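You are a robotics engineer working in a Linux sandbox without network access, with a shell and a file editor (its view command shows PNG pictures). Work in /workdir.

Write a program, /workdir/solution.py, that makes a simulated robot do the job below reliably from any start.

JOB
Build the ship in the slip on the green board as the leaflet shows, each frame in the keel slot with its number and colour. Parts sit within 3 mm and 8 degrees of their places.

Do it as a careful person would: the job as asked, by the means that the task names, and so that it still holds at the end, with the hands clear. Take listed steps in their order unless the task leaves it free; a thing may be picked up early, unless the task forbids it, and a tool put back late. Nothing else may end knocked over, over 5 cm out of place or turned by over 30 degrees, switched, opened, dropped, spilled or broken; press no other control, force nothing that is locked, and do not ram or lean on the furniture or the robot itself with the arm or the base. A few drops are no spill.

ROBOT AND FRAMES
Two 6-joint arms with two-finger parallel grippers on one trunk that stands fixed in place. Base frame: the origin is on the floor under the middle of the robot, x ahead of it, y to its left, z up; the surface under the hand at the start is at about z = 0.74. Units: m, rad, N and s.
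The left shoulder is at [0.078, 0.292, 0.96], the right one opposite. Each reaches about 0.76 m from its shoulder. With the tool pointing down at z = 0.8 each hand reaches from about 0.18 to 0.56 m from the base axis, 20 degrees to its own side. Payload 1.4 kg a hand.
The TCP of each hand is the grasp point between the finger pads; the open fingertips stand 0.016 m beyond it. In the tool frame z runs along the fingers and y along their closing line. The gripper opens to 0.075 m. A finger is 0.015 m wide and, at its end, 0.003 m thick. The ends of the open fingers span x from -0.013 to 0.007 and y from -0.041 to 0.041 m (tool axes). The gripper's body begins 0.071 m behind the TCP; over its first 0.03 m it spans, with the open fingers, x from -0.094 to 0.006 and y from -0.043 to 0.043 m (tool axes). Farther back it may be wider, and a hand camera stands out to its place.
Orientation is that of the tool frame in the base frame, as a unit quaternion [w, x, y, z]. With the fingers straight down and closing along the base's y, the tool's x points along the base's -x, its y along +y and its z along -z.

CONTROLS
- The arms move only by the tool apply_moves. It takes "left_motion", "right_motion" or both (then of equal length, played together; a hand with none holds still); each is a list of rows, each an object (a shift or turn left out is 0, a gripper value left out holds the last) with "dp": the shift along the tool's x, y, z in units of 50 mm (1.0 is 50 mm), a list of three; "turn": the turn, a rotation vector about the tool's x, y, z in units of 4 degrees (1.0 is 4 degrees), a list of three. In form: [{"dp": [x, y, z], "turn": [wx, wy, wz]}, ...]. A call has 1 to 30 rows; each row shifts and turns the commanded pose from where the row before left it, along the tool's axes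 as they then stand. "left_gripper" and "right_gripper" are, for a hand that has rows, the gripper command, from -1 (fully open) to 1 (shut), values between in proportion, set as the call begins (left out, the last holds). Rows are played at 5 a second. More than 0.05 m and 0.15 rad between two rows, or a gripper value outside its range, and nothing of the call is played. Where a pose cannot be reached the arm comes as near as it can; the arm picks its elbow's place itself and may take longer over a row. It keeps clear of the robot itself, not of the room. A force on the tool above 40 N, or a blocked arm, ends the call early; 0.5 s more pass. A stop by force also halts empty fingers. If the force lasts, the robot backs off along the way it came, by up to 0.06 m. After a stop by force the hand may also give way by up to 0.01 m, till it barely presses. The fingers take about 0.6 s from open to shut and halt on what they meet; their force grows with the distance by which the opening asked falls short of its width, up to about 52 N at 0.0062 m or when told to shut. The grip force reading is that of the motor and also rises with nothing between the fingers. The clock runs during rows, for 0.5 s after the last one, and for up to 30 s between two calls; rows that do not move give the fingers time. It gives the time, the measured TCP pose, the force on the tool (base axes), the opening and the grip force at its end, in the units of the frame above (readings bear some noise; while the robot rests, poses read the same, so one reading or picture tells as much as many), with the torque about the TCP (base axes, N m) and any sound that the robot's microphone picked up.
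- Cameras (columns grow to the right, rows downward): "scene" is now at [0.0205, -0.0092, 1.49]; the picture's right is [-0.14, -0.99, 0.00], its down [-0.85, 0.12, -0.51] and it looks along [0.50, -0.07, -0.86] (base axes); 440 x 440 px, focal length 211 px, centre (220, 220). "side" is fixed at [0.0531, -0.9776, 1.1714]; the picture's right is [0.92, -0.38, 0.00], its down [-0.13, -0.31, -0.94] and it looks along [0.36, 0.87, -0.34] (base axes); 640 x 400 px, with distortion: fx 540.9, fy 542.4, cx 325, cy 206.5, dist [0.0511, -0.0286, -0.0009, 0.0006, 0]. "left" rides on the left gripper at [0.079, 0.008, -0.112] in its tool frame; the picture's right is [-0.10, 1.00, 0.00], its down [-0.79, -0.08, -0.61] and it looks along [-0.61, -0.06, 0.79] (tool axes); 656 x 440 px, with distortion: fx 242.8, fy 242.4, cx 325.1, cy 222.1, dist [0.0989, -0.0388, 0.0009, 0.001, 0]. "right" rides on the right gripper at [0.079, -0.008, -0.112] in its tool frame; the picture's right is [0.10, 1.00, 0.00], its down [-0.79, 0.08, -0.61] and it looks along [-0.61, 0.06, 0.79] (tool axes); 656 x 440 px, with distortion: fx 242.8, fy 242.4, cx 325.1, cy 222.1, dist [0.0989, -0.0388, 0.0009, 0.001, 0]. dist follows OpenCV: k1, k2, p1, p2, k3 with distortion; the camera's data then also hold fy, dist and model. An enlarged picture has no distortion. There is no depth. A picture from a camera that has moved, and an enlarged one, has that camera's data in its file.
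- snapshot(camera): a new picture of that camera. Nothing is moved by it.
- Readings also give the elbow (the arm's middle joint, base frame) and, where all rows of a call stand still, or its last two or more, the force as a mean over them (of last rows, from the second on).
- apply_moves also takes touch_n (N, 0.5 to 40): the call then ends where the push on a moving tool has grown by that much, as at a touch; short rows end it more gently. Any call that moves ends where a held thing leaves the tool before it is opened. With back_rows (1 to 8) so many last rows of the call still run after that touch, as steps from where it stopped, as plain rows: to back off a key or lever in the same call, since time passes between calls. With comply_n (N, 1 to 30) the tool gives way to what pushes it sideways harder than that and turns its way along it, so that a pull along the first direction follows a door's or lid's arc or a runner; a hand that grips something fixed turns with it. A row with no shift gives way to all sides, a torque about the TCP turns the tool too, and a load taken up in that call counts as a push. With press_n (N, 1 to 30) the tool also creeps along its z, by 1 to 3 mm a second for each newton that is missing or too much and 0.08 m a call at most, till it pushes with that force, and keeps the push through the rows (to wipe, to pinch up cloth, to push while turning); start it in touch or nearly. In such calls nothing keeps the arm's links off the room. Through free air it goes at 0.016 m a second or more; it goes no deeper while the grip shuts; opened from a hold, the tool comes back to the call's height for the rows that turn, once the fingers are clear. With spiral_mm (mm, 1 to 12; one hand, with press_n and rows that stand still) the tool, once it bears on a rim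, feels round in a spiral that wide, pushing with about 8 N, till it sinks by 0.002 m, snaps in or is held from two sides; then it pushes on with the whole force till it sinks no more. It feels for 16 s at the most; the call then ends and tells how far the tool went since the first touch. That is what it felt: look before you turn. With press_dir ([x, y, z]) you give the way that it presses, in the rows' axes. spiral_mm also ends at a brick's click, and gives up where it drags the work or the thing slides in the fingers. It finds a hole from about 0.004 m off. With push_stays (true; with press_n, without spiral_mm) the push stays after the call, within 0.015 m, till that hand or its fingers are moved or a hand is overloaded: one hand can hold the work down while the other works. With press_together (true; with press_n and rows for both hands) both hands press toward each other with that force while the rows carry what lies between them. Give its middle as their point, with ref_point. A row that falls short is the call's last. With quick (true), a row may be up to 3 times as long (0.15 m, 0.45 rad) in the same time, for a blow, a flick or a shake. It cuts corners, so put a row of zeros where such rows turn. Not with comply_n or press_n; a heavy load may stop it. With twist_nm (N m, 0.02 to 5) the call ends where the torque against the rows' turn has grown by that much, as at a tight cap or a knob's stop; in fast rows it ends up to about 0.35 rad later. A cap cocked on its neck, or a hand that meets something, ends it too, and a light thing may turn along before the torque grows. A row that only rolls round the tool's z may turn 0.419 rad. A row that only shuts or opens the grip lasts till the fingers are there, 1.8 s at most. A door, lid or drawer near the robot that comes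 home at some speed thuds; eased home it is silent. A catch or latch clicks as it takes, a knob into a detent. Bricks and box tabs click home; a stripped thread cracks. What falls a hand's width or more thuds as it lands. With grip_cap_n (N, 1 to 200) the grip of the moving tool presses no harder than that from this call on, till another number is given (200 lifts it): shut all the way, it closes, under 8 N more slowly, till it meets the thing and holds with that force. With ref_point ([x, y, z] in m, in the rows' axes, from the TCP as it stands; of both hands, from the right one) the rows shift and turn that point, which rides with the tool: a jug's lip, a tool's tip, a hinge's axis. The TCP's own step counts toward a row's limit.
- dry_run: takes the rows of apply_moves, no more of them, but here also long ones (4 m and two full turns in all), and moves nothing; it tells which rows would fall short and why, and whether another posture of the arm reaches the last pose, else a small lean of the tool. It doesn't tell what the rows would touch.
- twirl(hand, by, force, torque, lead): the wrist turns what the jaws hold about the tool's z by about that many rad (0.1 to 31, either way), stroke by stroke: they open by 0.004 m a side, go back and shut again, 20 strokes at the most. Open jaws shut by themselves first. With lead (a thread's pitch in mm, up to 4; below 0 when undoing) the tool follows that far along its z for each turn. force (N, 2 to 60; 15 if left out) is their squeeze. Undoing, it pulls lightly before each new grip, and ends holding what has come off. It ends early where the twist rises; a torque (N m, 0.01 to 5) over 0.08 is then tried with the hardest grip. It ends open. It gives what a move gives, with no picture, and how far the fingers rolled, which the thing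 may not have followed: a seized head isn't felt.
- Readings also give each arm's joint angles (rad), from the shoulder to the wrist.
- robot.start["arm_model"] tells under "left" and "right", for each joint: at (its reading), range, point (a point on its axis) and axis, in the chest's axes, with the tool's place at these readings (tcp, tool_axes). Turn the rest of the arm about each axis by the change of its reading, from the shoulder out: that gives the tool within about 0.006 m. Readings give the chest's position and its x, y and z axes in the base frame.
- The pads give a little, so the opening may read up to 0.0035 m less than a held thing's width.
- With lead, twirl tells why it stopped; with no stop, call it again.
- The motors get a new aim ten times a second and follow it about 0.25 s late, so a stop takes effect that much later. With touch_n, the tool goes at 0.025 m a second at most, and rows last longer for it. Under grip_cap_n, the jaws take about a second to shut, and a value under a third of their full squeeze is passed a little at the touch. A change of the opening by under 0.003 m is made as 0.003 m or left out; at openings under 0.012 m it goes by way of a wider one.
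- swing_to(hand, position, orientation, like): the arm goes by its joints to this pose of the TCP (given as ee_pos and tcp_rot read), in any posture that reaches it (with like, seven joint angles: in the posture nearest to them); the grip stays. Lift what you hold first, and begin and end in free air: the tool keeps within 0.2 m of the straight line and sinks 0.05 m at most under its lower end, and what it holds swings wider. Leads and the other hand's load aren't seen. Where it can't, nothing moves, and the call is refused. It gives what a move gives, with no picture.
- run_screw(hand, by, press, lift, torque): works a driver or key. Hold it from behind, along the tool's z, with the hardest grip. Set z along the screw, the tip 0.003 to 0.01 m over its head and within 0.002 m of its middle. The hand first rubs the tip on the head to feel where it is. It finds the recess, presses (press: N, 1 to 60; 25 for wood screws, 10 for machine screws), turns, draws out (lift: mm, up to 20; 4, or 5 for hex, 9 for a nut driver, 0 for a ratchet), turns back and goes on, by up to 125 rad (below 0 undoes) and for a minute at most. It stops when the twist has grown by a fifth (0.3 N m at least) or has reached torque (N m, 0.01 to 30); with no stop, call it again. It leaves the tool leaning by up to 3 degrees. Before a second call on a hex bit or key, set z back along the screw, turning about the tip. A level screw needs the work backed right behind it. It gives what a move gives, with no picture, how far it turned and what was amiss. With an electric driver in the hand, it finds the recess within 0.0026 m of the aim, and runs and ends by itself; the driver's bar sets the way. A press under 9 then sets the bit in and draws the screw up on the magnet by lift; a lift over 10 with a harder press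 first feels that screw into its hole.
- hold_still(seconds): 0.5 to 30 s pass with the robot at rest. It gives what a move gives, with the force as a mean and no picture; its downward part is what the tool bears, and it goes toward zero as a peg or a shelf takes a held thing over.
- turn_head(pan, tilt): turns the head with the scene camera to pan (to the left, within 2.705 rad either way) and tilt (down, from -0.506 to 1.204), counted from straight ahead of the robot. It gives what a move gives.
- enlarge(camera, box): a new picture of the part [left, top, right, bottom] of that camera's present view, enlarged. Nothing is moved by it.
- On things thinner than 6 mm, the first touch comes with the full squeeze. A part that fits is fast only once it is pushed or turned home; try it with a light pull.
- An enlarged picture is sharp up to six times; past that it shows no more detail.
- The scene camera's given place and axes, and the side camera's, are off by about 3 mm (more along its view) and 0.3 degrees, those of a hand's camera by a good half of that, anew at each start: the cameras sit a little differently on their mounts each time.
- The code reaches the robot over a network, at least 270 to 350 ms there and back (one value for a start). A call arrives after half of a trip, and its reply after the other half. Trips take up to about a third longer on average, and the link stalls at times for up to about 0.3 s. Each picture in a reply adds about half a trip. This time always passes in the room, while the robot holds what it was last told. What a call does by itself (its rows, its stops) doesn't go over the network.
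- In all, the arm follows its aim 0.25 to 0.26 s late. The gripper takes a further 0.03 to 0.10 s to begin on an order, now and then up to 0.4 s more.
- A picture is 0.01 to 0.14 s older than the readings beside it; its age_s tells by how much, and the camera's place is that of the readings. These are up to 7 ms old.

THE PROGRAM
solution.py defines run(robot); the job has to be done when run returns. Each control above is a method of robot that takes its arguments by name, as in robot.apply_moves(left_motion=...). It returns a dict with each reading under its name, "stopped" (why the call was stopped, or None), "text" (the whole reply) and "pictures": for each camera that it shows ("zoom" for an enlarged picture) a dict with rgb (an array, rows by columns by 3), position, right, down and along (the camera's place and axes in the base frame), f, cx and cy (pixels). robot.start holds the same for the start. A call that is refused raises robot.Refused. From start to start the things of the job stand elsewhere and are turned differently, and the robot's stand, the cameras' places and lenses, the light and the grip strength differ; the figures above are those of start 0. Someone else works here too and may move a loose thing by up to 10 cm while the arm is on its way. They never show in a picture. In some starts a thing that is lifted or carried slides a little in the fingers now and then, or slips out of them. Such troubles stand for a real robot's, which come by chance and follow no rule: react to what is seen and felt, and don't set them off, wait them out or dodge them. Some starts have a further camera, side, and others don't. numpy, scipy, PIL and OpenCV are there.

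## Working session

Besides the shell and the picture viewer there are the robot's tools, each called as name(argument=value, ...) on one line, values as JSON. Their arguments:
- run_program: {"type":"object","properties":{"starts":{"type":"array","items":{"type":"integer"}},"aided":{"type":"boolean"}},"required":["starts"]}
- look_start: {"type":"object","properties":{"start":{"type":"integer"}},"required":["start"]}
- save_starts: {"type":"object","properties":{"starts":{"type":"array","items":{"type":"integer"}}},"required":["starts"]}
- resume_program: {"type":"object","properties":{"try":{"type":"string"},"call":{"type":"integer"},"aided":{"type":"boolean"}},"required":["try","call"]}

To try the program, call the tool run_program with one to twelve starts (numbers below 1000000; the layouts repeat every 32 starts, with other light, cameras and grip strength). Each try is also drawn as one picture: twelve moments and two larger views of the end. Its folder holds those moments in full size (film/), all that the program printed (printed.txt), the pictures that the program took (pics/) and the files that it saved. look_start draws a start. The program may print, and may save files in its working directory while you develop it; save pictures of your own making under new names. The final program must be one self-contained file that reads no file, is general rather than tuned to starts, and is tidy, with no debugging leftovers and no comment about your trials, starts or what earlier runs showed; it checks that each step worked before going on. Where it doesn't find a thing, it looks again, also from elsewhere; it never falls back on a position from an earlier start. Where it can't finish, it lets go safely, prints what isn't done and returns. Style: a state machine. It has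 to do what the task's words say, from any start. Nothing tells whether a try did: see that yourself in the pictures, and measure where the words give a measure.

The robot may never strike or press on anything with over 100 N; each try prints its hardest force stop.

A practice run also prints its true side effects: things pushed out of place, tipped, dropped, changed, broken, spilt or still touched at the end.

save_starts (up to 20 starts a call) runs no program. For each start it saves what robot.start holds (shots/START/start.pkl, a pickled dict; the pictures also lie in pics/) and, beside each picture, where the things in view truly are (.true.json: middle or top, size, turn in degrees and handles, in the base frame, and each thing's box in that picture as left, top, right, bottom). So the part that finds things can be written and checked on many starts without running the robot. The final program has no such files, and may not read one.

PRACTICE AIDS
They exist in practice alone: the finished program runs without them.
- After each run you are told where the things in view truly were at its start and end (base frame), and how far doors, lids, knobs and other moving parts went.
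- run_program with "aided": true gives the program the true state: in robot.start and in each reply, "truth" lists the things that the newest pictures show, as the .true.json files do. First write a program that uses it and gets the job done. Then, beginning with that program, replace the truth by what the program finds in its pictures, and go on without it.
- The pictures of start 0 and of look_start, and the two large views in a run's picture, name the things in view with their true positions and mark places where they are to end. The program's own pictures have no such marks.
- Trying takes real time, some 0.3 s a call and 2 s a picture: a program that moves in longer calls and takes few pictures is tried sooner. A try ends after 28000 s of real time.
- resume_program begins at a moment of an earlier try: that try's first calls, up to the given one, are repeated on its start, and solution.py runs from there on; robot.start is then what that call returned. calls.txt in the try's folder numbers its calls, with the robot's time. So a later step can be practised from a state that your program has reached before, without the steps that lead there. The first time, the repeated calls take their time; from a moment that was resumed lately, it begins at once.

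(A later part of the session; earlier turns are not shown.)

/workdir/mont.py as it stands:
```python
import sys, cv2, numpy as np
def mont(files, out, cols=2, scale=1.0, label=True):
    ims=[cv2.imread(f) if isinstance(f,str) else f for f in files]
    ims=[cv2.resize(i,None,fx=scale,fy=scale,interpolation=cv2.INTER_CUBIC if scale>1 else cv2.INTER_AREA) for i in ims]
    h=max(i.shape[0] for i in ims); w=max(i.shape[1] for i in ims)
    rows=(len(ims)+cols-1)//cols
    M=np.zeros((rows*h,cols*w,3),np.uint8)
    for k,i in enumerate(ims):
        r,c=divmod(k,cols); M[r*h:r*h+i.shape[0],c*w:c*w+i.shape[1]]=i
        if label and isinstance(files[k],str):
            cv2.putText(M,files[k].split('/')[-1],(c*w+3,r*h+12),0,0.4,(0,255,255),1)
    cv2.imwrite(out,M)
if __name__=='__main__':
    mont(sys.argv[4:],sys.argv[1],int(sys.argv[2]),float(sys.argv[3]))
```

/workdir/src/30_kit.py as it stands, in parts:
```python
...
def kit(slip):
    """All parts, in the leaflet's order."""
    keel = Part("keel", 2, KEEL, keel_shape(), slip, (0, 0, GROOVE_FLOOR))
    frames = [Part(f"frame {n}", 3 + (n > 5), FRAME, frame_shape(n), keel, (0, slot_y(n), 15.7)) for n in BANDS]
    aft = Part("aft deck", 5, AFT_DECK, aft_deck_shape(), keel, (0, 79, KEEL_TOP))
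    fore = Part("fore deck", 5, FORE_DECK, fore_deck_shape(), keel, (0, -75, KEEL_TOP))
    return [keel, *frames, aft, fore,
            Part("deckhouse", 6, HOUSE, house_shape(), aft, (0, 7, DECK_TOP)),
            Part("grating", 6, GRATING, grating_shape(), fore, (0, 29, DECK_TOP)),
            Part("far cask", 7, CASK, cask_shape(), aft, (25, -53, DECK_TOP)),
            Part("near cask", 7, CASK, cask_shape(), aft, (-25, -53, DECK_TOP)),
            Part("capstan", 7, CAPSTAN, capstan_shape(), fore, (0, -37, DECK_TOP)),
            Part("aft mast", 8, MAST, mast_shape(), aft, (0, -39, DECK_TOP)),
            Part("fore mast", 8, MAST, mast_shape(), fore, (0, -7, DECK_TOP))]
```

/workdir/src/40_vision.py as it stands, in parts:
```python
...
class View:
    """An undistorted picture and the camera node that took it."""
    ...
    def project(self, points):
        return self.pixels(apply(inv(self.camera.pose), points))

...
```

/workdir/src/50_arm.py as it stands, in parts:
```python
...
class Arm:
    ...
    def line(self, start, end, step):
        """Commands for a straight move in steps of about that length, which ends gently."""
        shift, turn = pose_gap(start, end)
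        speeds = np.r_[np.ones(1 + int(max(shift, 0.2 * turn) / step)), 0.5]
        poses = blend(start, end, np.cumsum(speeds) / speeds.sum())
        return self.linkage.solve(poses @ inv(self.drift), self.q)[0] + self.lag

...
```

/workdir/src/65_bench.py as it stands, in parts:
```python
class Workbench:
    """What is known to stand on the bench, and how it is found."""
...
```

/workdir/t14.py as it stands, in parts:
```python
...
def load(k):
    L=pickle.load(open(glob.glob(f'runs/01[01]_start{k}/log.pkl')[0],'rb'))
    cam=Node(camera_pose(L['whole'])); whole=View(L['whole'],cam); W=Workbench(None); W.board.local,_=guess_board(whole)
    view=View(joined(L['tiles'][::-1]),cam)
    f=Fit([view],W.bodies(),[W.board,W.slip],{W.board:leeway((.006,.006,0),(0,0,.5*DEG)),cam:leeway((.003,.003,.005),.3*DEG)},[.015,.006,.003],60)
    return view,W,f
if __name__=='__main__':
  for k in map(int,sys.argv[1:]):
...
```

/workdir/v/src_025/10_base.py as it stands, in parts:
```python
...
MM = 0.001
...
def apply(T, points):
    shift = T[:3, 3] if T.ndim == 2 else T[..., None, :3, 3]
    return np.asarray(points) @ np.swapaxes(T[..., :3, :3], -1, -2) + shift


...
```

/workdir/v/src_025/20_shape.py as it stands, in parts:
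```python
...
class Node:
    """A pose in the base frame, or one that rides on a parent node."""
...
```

```bash
cd /workdir && ./lg 026_start1 | awk '/approach aft deck/{f=1} f' | grep -v "^ f[0-9]" | sed -n 1,75p | cut -c1-200
```

```text
[393 t=835 real=1219] approach aft deck
[395 t=840 real=1224] grasp aft deck
[402 t=854 real=1241] carry aft deck
[405 t=860 real=1253] line_up aft deck
 gate 6 f170 [-1.8 1.6 4.9][-1.1 1.6 4.2] r[0.3 0.4 0.3] aim [-0.7 0.1 -0.7 0.1] d [0.5 0.1 1.] F [-1.6 0.8 1.3] w 13.2
 gate 6 f171 [-1. 1. 6.4][-0.7 1. 6.1] r[0.1 0.1 0.1] aim [-0.7 0.1 -0.7 0.1] d [-0. -0.5 0.] F [-0.6 -0.1 0.7] w 13.0
[411 t=871 real=1274] work_in aft deck
 gate 6 f171 [-1. 1. 6.4][-0.7 1. 6.1] r[0.1 0.1 0.1] aim [-0.7 0.1 -0.7 0.1] d [-0. -0.5 0.] F [-0.6 -0.1 0.7] w 13.0
 gate -2 f172 [-0.3 -0.5 0.3][0.4 -0.5 0.1] r[0.1 -0. 0.3] aim [-0.7 0.1 -0.7 0.1] d [-0.8 1. -2.5] F [0.2 1. 0.5] w 13.0
[414 t=875 real=1281] release aft deck
[417 t=882 real=1289] check aft deck
 TRUTH aft deck [0.555, -0.347, 0.755] [0.745, 0.765] -90.0 0 mine [553.2 -349.2 754.9]
[418 t=882 real=1290] choose aft deck
 plan aft deck right cost 4.5 spot [0. -39. 16.5] lean 28 to keel [0. 79. 61.3]
[418 t=882 real=1291] approach aft deck
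[420 t=889 real=1297] grasp aft deck
[427 t=902 real=1312] carry aft deck
[430 t=910 real=1323] line_up aft deck
 gate 12.5 f178 [-1.8 -0.5 11.8][-1.2 -0.8 19.6] r[3.7 0.1 -0.2] aim [-0.6 -0.4 -0.6 -0.4] d [0.2 0.5 0.5] F [-3.9 -1.9 -0.4] w 13.7
 gate 12.5 f179 [-0.4 -0.6 12.3][-0.6 -0.9 20.6] r[4. 0.1 0.1] aim [-0.6 -0.4 -0.6 -0.4] d [-0.2 -0. -0.3] F [2.1 0.8 0.9] w 13.7
[436 t=922 real=1344] work_in aft deck
 gate 12.5 f179 [-0.4 -0.6 12.3][-0.6 -0.9 20.6] r[4. 0.1 0.1] aim [-0.6 -0.4 -0.6 -0.4] d [-0.2 -0. -0.3] F [2.1 0.8 0.9] w 13.7
 gate 3.5 f180 [0.3 -0.5 10.][-0.3 -0.9 19.4] r[4.5 -3.2 0.1] aim [-0.6 -0.4 -0.6 -0.4] d [-2.6 -0. -5.8] F [0.5 0. 3.8] w 13.7
 gate 3.5 f181 [0.5 -0.5 10.][-0.3 -0.9 20.1] r[4.8 -1.4 0.3] aim [-0.6 -0.4 -0.6 -0.4] d [-2.5 -0.5 -9.4] F [-2. -1.3 1.9] w 13.7
 gate 3.5 f182 [1.2 -0.8 9.8][1.7 -1.1 19.2] r[4.5 0.1 -0.3] aim [-0.8 -0.2 -0.5 -0.] d [-1.6 0.7 -6.3] F [-4.7 -2. 0.9] w 13.7
 gate 3.5 f183 [-0.7 0.5 1.7][-0.6 0.2 9.9] r[3.9 0.4 -0.] aim [-1.2 0.1 -1.2 0.3] d [-0.4 -0.3 1.5] F [0.1 -1. 0.5] w 13.7
 gate 1.5 f184 [-0.5 -0.1 1.5][-0.2 -0.2 4.2] r[1.3 -0.4 -0.1] aim [-1.2 0.1 -1.2 0.3] d [-0.4 -1.3 -0.9] F [4.6 2.5 0.2] w 13.7
 gate -2 f185 [-0. -0. 0.9][-0.3 -0. 2.3] r[0.6 -0.4 0.1] aim [-1.2 0.1 -1.2 0.3] d [-1.7 2.1 -2.1] F [-5.9 -4.9 0.9] w 13.7
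 gate -2 f186 [0. -0.1 0.9][-0.3 -0.1 2.2] r[0.6 -0.5 0.2] aim [-1.2 0.1 -1.2 0.3] d [-2.8 -0.9 -6.3] F [1.4 1.2 2.9] w 13.7
 gate -2 f187 [-0. -0.1 1.1][-0.4 -0.1 2.8] r[0.9 -0.9 0.2] aim [-1.2 0.1 -1.2 0.3] d [-4. -2.3 -9.2] F [3.8 2.3 3.6] w 13.7
 gate -2 f188 [0. -0.2 1.1][-0.2 -0.2 3.4] r[1.1 -0.9 0.1] aim [-1.2 0.1 -1.2 0.3] d [-5.7 -3.2 -12.5] F [5.2 3.6 5.] w 13.7
 gate -2 f189 [-0.2 0.5 1.][-0.3 0.5 1.8] r[0.4 -0.1 0.] aim [-1. 0. -0.9 0.2] d [-0.6 0. -3.] F [-1. -0.5 1.3] w 13.7
 gate -2 f190 [-0. 0.6 1.][-0. 0.6 2.5] r[0.7 -0.7 -0.] aim [-1. 0. -0.9 0.2] d [-2.7 -1.6 -6.3] F [1. 2. 2.8] w 13.7
 gate -2 f191 [0.1 0.5 1.1][0.2 0.5 2.7] r[0.8 -1. -0.] aim [-1. 0. -0.9 0.2] d [-4.9 -1.8 -9.1] F [1.5 0.3 3.5] w 13.7
 gate -2 f192 [0.1 0.4 1.1][0.1 0.4 3.4] r[1.1 -1.6 -0.] aim [-1. 0. -0.9 0.2] d [-5.7 -3.2 -12.4] F [0.8 1.4 4.6] w 13.7
 gate -2 f193 [-0.2 0.5 1.][-0.5 0.5 1.3] r[0.1 -0.4 0.1] aim [-0.9 -0.3 -0.9 -0.1] d [-0.6 -0.8 -2.8] F [-6.8 -4.7 1.8] w 13.7
[478 t=990 real=1506] release aft deck
[481 t=998 real=1517] check aft deck
 TRUTH aft deck [0.521, 0.045, 0.831] [0.821, 0.841] -90.0 0 mine [519. 41.6 830.3]
[482 t=998 real=1519] choose aft deck
 plan fore deck right cost 7.0 spot [0. -7. 16.5] lean 21 to keel [0. -75. 61.3]
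[482 t=998 real=1519] approach fore deck
[484 t=1003 real=1525] seek fore deck
[484 t=1003 real=1525] survey fore deck
 missing ['aft deck 1.19']
[493 t=1008 real=1538] choose fore deck
 plan fore deck right cost 7.7 spot [0. -7. 16.5] lean 21 to keel [0. -75. 61.3]
[493 t=1008 real=1538] approach fore deck
[495 t=1021 real=1545] grasp fore deck
[502 t=1034 real=1561] carry fore deck
[505 t=1042 real=1572] line_up fore deck
 gate 12.5 f200 [-1. -1.2 9.3][-1.1 -0.9 18.] r[-4.2 -0.1 -0.] aim [-0.6 -0.3 -0.6 -0.3] d [0.1 0.2 2.2] F [0.1 0.4 0.9] w 13.7
 gate 12.5 f201 [-0.8 -1.4 11.3][-1. -1. 20.3] r[-4.3 0.6 -0.1] aim [-0.6 -0.3 -0.6 -0.3] d [0.5 0.9 0.8] F [-1.5 -0.3 -0.6] w 13.7
[511 t=1054 real=1597] work_in fore deck
 gate 12.5 f201 [-0.8 -1.4 11.3][-1. -1. 20.3] r[-4.3 0.6 -0.1] aim [-0.6 -0.3 -0.6 -0.3] d [0.5 0.9 0.8] F [-1.5 -0.3 -0.6] w 13.7
 gate 3.5 f202 [0.8 -0.1 9.5][0.2 0.1 17.2] r[-3.7 -2.2 -0.2] aim [-0.6 -0.3 -0.6 -0.3] d [-2.9 -0.9 -4.9] F [0.1 0.8 2.] w 13.7
 gate 3.5 f203 [0.9 0. 9.6][1. 0.2 17.2] r[-3.6 -1.4 0.1] aim [-0.6 -0.3 -0.6 -0.3] d [-3.1 -1.2 -7.9] F [-3.2 -2.1 1.3] w 13.7
 gate 3.5 f204 [2.2 1.4 9.6][2.3 1.6 17.3] r[-3.7 -0.8 0.1] aim [-1. -0.3 -1. -0.4] d [-3.3 -0.6 -5.5] F [0.3 1.1 2.9] w 13.7
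 gate 3.5 f205 [-0.4 -0.1 4.5][-0.3 0.2 12.7] r[-3.9 0.6 -0.] aim [-1.7 -0.8 -1.8 -1.] d [-1.2 -0.3 -0.9] F [0.2 0.3 -0.4] w 13.7
 gate 1.5 f206 [0.1 0.2 0.4][-0.3 0.2 1.3] r[-0.4 -0.5 -0.2] aim [-1.7 -0.8 -1.8 -1.] d [-1.5 -1. 1.7] F [1.7 0.3 1.] w 13.7
[526 t=1083 real=1674] release fore deck
[529 t=1090 real=1683] check fore deck
 TRUTH fore deck [0.522, -0.111, 0.831] [0.821, 0.841] -90.0 0 mine [519. -114. 829.8]
[530 t=1090 real=1684] choose fore deck
 plan deckhouse right cost 6.7 spot [0. 0. 23.] lean 42 to aft deck [0. 7. 4.]
[530 t=1090 real=1685] approach deckhouse
[532 t=1094 real=1688] grasp deckhouse
[537 t=1104 real=1698] carry deckhouse
[539 t=1110 real=1707] line_up deckhouse
 gate 12.5 f212 [0.8 0.1 13.1] r[-0.4 0.1 -0.4] aim [-0.6 -0.4] d [-0.3 -0.2 -0.2] F [-0.3 -0.3 2.] w 48.9
 gate 12.5 f213 [0.5 0.4 12.3] r[-0.1 4.7 0.1] aim [-0.6 -0.4] d [-0.3 -0.5 1.3] F [0.8 1.2 3.1] w 48.9
 gate 12.5 f214 [1. 0.3 15.1] r[0.2 -1.6 -0.] aim [-0.6 -0.4] d [0.2 -0.4 -0.5] F [-0.7 0.2 1.3] w 48.9
 gate 12.5 f215 [1.1 -0.1 13.9] r[0.2 2.4 0.1] aim [-0.6 -0.4] d [-0.7 -0.2 -0.3] F [-0.7 0.3 1.5] w 48.9
[547 t=1130 real=1793] work_in deckhouse
 gate 12.5 f215 [1.1 -0.1 13.9] r[0.2 2.4 0.1] aim [-0.6 -0.4] d [-0.7 -0.2 -0.3] F [-0.7 0.3 1.5] w 48.9
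```

```bash
cd /workdir && ./lg 026_start1 | awk '/approach deckhouse/{f=1} f' | grep "^ f[0-9]" | sed -n 1,12p | sed 's/| keel[^|]*//; s/| aft deck[^|]*//' | cut -c1-200; python3 mont.py v/a.png 2 1.0 runs/026_start1/f{208,210,212,213}.jpg
```

```text
 f208 tool[-1.3 0.5 -0.4][-0.4 -0.1 -0.1] lm 0.85/443 | deckhouse 0.85/180 [0. 0.5 0.4][0. 0.8 -0.1]
 f209 tool[0.2 0.2 -0.2][-0. -0. -0.] lm 0.76/321 | deckhouse 0.70/157 [-0. -0.1 0.1][-0.1 0.7 0.4]
 f210 tool[-0.2 -0.4 0.1][0.2 0. 0.1] lm 0.85/306 | deckhouse 0.72/146 [-0.1 0.1 0.2][0.1 0.7 0.3]
 f211 tool[1.5 -1.2 2.3][0.1 -0. -0.3] lm 0.64/6 | deckhouse 0.53/137 [-0.2 -0. 0.1][-0. 0.6 0.]
 f212 tool[3. -1.1 1.1][-0. -0.5 0.1] lm 0.61/11 | deckhouse 0.44/139 [0.1 -0. -0.3][0. -0.2 -0.]
 f213 tool[3.3 -0.6 2.1][-0. -0.9 -0.2] lm 0.69/13 | deckhouse 0.43/139 [-0.1 -0. -0.2][0. 0.3 0.]
 f214 tool[2.5 0.1 1.][0.1 -0.2 -0.3] lm 0.73/10 | deckhouse 0.46/147 [-0.1 -0.1 -0.2][-0.1 0.3 -0.]
 f215 tool[2.5 -0.2 1.2][0.2 -0.4 -0.2] lm 0.74/10 | deckhouse 0.44/139 [-0. 0.1 -0.1][0.3 0.3 0.2]
 f216 tool[4.6 0.2 0.1][-0.2 -0.2 -0.2] lm 0.42/10 | deckhouse 0.45/140 [-0.1 0. -0.1][0.1 0.5 0.1]
 f217 tool[-2.6 0.4 -0.8][-0.3 -0.3 0.1] lm 0.00/0 | deckhouse 0.46/139 [-0. 0. -0.1][0.1 0.3 0.1]
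 f218 tool[3.3 -0.2 1.1][-0.1 0.1 -0.2] lm 0.53/8 | deckhouse 0.44/140 [-0. 0. -0.1][0.1 0.4 0.1]
 f219 tool[4.4 -0.1 0.5][0.1 -0.2 0.1] lm 0.33/11 | deckhouse 0.45/141 [0. -0. -0.2][-0. 0.2 -0.]
```

View /workdir/v/a.png

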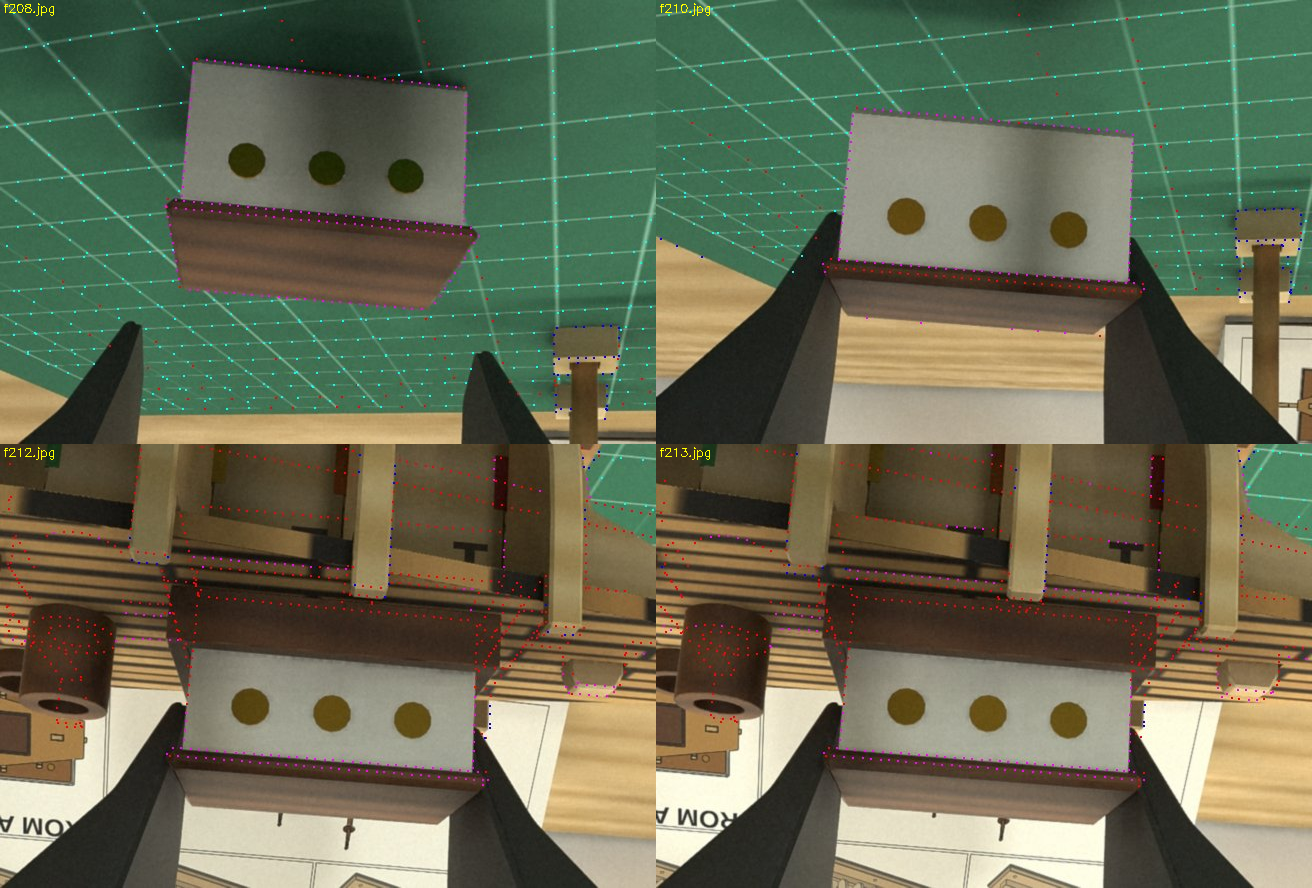

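```bash
cd /workdir && for a in "0 approach.capstan 2" "1 approach.fore.deck 2" "0 approach.fore.mast 7" "4 approach.aft.mast 6" "0 approach.aft.mast 9" "1 carry.frame.8 4"; do set -- $a; echo "== $a"; ./lg 026_start$1 | awk "/$2/{f=1} f" | grep "^ f[0-9]" | sed -n 1,$3p | sed 's/| keel[^|]*//' | cut -c1-190; done; python3 - <<'P'
import json
for n in ('white deckhouse','cargo grating','aft deck','fore deck'):
    print(n,[next((t['yaw'] for t in json.load(open(f'/workdir/shots/{k}/pics/000_scene.true.json'))['things'] if t['name']==n),None) for k in range(16)])
P
```

```text
== 0 approach.capstan 2
 f206 tool[0.8 0.7 0.2][-0.2 -0.1 0.2] lm 0.96/136 | capstan 0.00/80 [0. -0.2 0.][0.3 -0.1 -0.]
 f207 tool[-0.3 -0.9 0.8][-0.4 -0.2 0.1] lm 0.87/577 
== 1 approach.fore.deck 2
 f195 tool[-0.6 0. -1.4][-0.2 -0.1 0.1] lm 0.81/384 | fore deck 0.09/438 [7.8 -1.7 0.][0.1 -0.1 -1.1]
 f196 tool[-0.1 -0.8 -0.8][-0.2 -0. 0.1] lm 0.79/409 | fore deck 0.76/440 [0.2 0.1 -0.][0. 0. 0.1]
== 0 approach.fore.mast 7
 f235 tool[-0.2 0.7 -0.8][-0.2 -0.3 -0.] lm 0.81/355 | fore deck 0.73/96 [-0.1 0.6 -0.][-0. -0.9 0.] | fore mast 0.58/42 [0.3 0.6 0.][0.2 -0.5 -0.]
 f236 tool[0.2 0.6 0.4][0. 0.2 -0.1] lm 0.81/365 | fore deck 0.72/88 [-0.1 0.6 0.1][-0. -0.5 0.] | fore mast 0.56/48 [-1. -0.4 -0.][-0.2 1. -0.]
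 f237 tool[-0.6 -0.2 -0.7][-0. -0.3 0.1] lm 0.85/302 | fore deck 0.70/92 [-0.1 0.6 -0.][-0. -0.8 0.] | fore mast 0.47/37 [0.4 -0.7 -0.5][-0.3 -0.1 -0.]
 f238 tool[0.5 -0.2 -0.4][-0.1 -0.2 0.1] lm 0.84/197 | fore deck 0.69/120 [-0. 0.3 0.][0.1 -0.8 -0.] | fore mast 0.41/33 [-0.1 0.1 0.][0. 0.1 0.]
 f239 tool[0.2 -0.1 -0.1][-0. -0. -0.] lm 0.86/199 | fore deck 0.70/120 [-0.1 0.3 0.][0.1 -0.8 -0.] | fore mast 0.38/34 [0.8 -0.3 -0.8][-0.2 0.1 0.]
 f240 tool[0.2 -0.2 -0.8][-0.1 -0.2 -0.] lm 0.86/194 | fore deck 0.69/115 [-0.1 0.2 0.1][0.1 -0.9 -0.] | fore mast 0.37/33 [0.4 -0.2 0.][-0.1 -0.1 0.]
 f241 tool[0.1 0. 0.][0. -0. -0.] lm 0.86/198 | fore deck 0.68/114 [-0.1 0.2 0.1][0.1 -0.9 -0.] | fore mast 0.37/36 [-0.9 0.5 1.2][0.1 -0.2 0.]
== 4 approach.aft.mast 6
 f230 tool[-0.4 0.9 -0.9][-0. -0.2 -0.] lm 0.76/441 | aft mast 0.50/45 [-0.5 0.5 -0.][0.1 0.3 0.]
 f231 tool[-0.3 -0.2 -0.1][-0.1 0. -0.1] lm 0.77/423 | aft mast 0.58/50 [-0.9 -0.5 -0.][-0.3 0.6 -0.]
 f232 tool[0.9 -0.1 0.5][0. 0. 0.] lm 0.77/388 | aft mast 0.41/37 [0.5 0.3 -0.1][-0. -0.1 0.]
 f233 tool[0.1 0. -0.][0. -0. -0.] lm 0.77/386 | aft mast 0.40/42 [-0.3 -2.5 -0.1][-1.6 0.3 0.]
 f234 tool[0.4 -0.2 -0.3][0.2 -0. -0.1] lm 0.89/235 | aft deck 0.73/180 [0.2 -0.1 0.2][-0. -0.7 0.3] | aft mast 0.44/34 [1.2 1.1 0.3][0.4 -0.5 -0.]
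 f235 tool[0.1 0.7 -0.][-0. 0. -0.1] lm 0.88/210 | aft deck 0.75/188 [0.3 -0.1 0.2][0. -0.9 0.3] | aft mast 0.34/34 [1.3 0.8 0.5][0.2 -0.4 0.]
== 0 approach.aft.mast 9
 f225 tool[-0.9 1.6 -0.8][-0.1 -0.3 -0.1] lm 0.84/233 | aft mast 0.56/47 [0.9 0.3 0.][0.1 -0.8 -0.]
 f226 tool[-0.2 0.1 -0.2][0.1 -0.2 -0.] lm 0.84/196 | aft mast 0.58/50 [-0. 0.1 0.][0. -0.1 0.]
 f227 tool[-0.3 -0.4 -0.2][0. -0. -0.] lm 0.82/171 | aft mast 0.48/36 [-1.1 -0.1 0.5][0.1 0.4 -0.]
 f228 tool[-0. 0.6 -1.3][0.1 -0. -0.1] lm 0.89/388 | aft deck 0.64/170 [0.1 0.3 0.1][0. -0.5 0.] | aft mast 0.40/34 [-0.3 0.3 0.2][0.1 0.2 0.]
 f229 tool[0.1 0.1 -0.1][0. -0. -0.] lm 0.90/380 | aft deck 0.65/168 [0. 0.3 0.1][0.1 -0.4 0.] | aft mast 0.46/30 [0. 0.3 -0.6][-0.4 0.6 -0.]
 f230 tool[-0.3 1.4 0.][-0. -0. -0.3] lm 0.91/326 | aft deck 0.67/170 [0.2 0.3 0.2][0.1 -0.1 0.] | aft mast 0.46/29 [-0.9 -0.9 0.1][-0.4 0.4 0.]
 f231 tool[0.3 0.4 0.][-0. -0. 0.1] lm 0.91/317 | aft deck 0.68/173 [0. 0.2 0.1][0.1 -0.2 -0.1] | aft mast 0.47/31 [-0.2 -0.4 0.2][-0.2 0.2 -0.]
 f232 tool[-0.1 0.3 -0.1][0. 0. -0.] lm 0.90/306 | aft deck 0.69/187 [-0.1 -0.2 0.1][0. -0.3 -0.] | aft mast 0.47/27 [0.7 0.3 0.1][0.1 -0.3 -0.]
 f233 tool[0.1 0. 0.3][-0.1 -0.2 -0.] lm 0.91/278 | aft deck 0.67/195 [0.1 -0.2 0.2][0. -0.2 -0.1] | aft mast 0.44/30 [0.7 -0.1 0.1][-0. -0.3 -0.]
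== 1 carry.frame.8 4
 f097 tool[0.5 0.4 1.4][-0.1 -0.1 0.3] lm 0.76/154 | frame 8 0.42/12 [0. 0. -0.][0. 0. -0.]
 f098 tool[1. -1.2 -0.6][0.2 0. 0.1] lm 0.74/156 | frame 8 0.47/13 [-0. -0.1 -0.][-0.1 0. 0.]
 f099 tool[-0.1 0.3 -0.3][-0.1 -0.1 -0.1] lm 0.74/146 | frame 8 0.42/13 [0. 0.1 0.][0.1 -0. -0.]
 f100 tool[-0. 0. -0.][-0. 0. -0.] lm 0.74/154 | frame 8 0.29/9 [-1.4 0. -0.3][-0. 0.6 -0.2]
white deckhouse [-112.0, -112.0, -124.0, 94.0, -125.0, -32.0, -96.0, -155.0, -151.0, -70.0, -28.0, -136.0, 149.0, -107.0, 148.0, -103.0]
cargo grating [133.0, 12.0, -62.0, 29.0, -102.0, -154.0, 175.0, -97.0, 149.0, 173.0, 69.0, -15.0, 69.0, 145.0, 42.0, -18.0]
aft deck [16.0, -29.0, -88.0, 81.0, 63.0, 51.0, -35.0, 144.0, -105.0, 41.0, 124.0, 64.0, 5.0, 95.0, 11.0, -45.0]
fore deck [-90.0, -90.0, -16.0, -90.0, -83.0, 89.0, -90.0, -90.0, 94.0, 82.0, 83.0, -90.0, 88.0, -90.0, 148.0, 93.0]
```

```bash
cd /workdir && python3 mont.py v/a.png 2 1.0 runs/026_start0/f{206,235,237,240}.jpg runs/026_start1/f{195,098}.jpg
```

```text
(no output)
```

View /workdir/v/a.png

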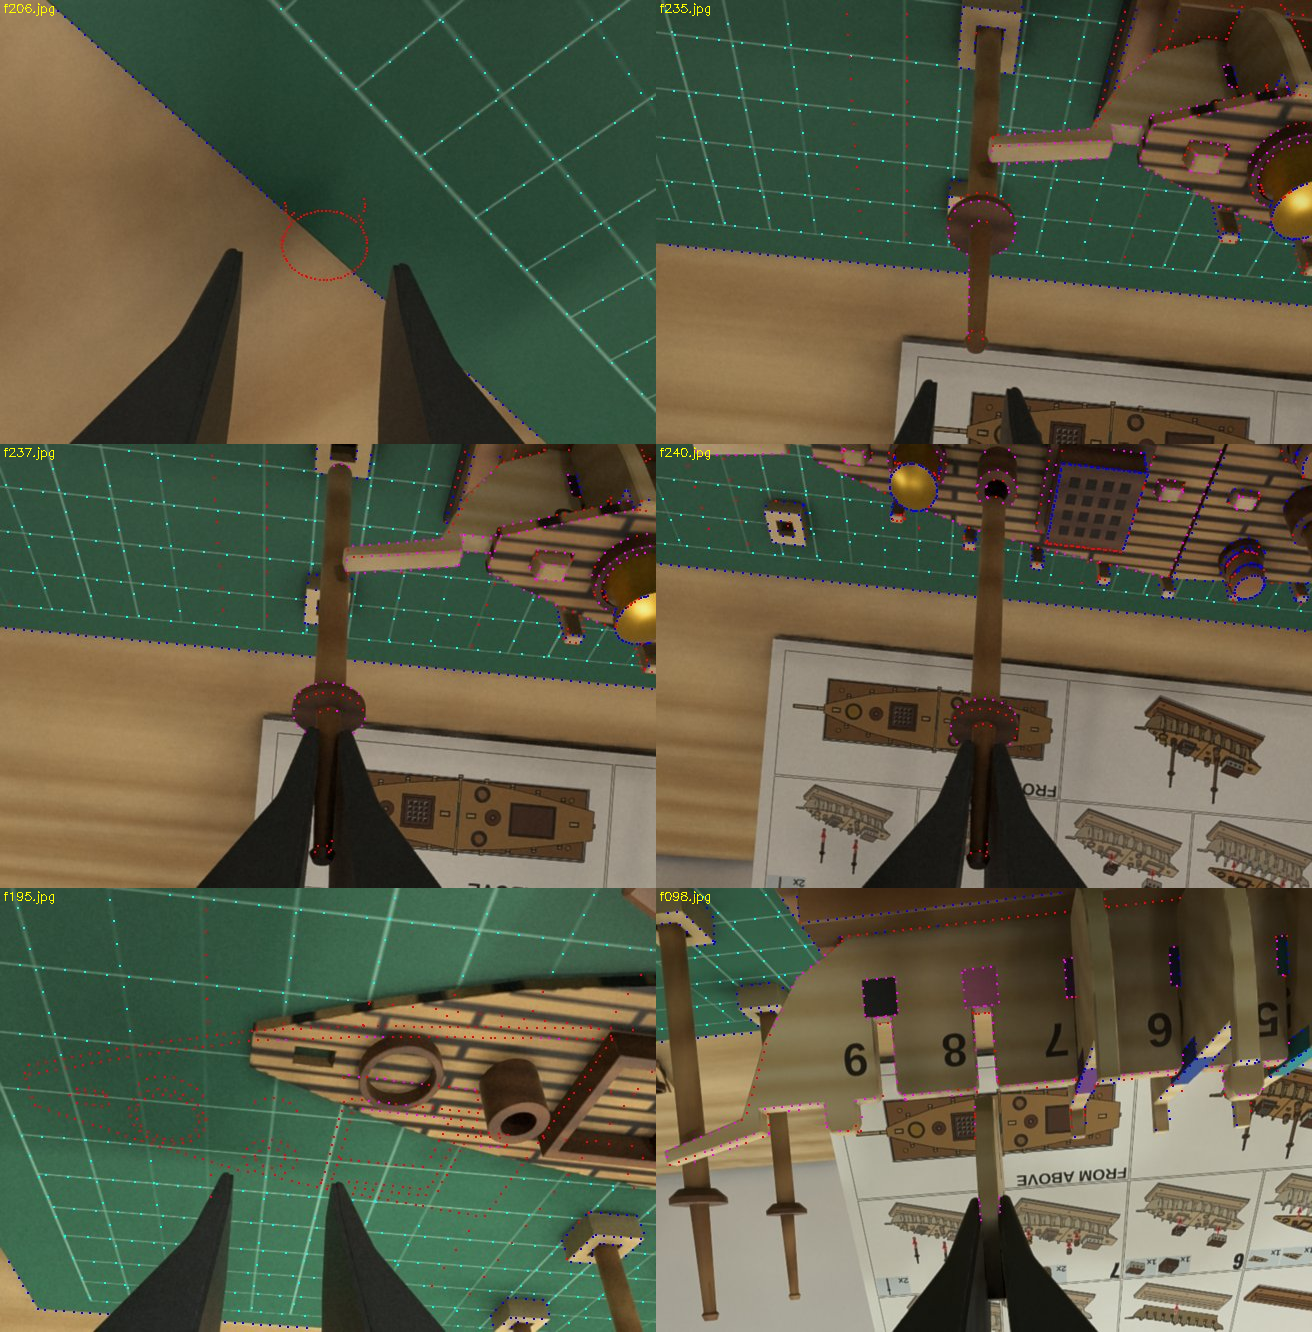

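```bash
cd /workdir && cat > t26.py <<'P'
from dev import *
def looks(run):
    out=[]
    with open(f'runs/{run}/looks.pkl','rb') as f:
        while True:
            try: out.append(pickle.load(f))
            except EOFError: return out
def mkview(l):
    n,calls,name,f,centre,gain,cam,jpg,poses,held=l
    v=View.__new__(View); v.camera=Node(cam); v.f=f; v.centre=centre; v.gain=gain
    v.rgb=cv2.imdecode(jpg,1).astype(np.float32); v.height,v.width=v.rgb.shape[:2]
    return v
W=Workbench(None); P={p.name:p for p in W.parts}
def crop(l,size=330,draw=False,part=None,zr=None):
    v=mkview(l); p=part or P[l[2]]; T=l[8][l[2]]; pts=p.shape.points
    if zr: pts=pts[(pts[:,2]>=zr[0]*MM)&(pts[:,2]<=zr[1]*MM)]
    uv=v.project(apply(T,pts)); c=(uv.min(0)+uv.max(0))/2; h=np.ptp(uv,axis=0).max()*0.62+4; s=size/(2*h)
    M=np.array([[s,0,size/2-s*c[0]],[0,s,size/2-s*c[1]]])
    im=cv2.warpAffine((255*(v.rgb/255)**0.6).astype(np.uint8)[:,:,::-1].copy(),M,(size,size),flags=cv2.INTER_CUBIC)
    if draw:
        e=p.shape.edges; sight=(inv(T)@v.camera.pose)[:3,3]-e[:,:3]
        a,b=np.sum(sight*e[:,6:9],1)>0,np.sum(sight*e[:,9:12],1)>0
        for x in e[np.where(e[:,12]>0,a!=b,a|b)]:
            q=v.project(apply(T,x[:6].reshape(2,3)))@M[:,:2].T+M[:,2]
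            cv2.line(im,*[tuple(np.rint(8*k).astype(int).tolist()) for k in q],(255,0,255),1,cv2.LINE_AA,3)
    cv2.putText(im,f'{l[0]}',(2,12),0,.45,(0,255,255))
    return im
if __name__=='__main__':
    L=[l for k in (0,6,4) for l in looks(f'026_start{k}')]
    rows=[]
    for name in ('grating','far cask','capstan'):
        c=[l for l in L if l[2]==name and name in l[8]]; h=[l for l in c if l[9]]; f=[l for l in c if not l[9]]
        rows.append(np.hstack([crop(f[-3]),crop(h[0]),crop(h[len(h)//2]),crop(f[-1],draw=True)]))
    c=[l for l in L if l[2]=='aft mast']; 
    rows.append(np.hstack([crop(c[1],zr=(90,140)),crop(c[1],zr=(90,140),draw=True),crop(c[2],zr=(0,10)),crop(c[3],zr=(0,10),draw=True)]))
    cv2.imwrite('v/a.png',np.vstack(rows))
P
python3 t26.py
```

```text
(no output)
```

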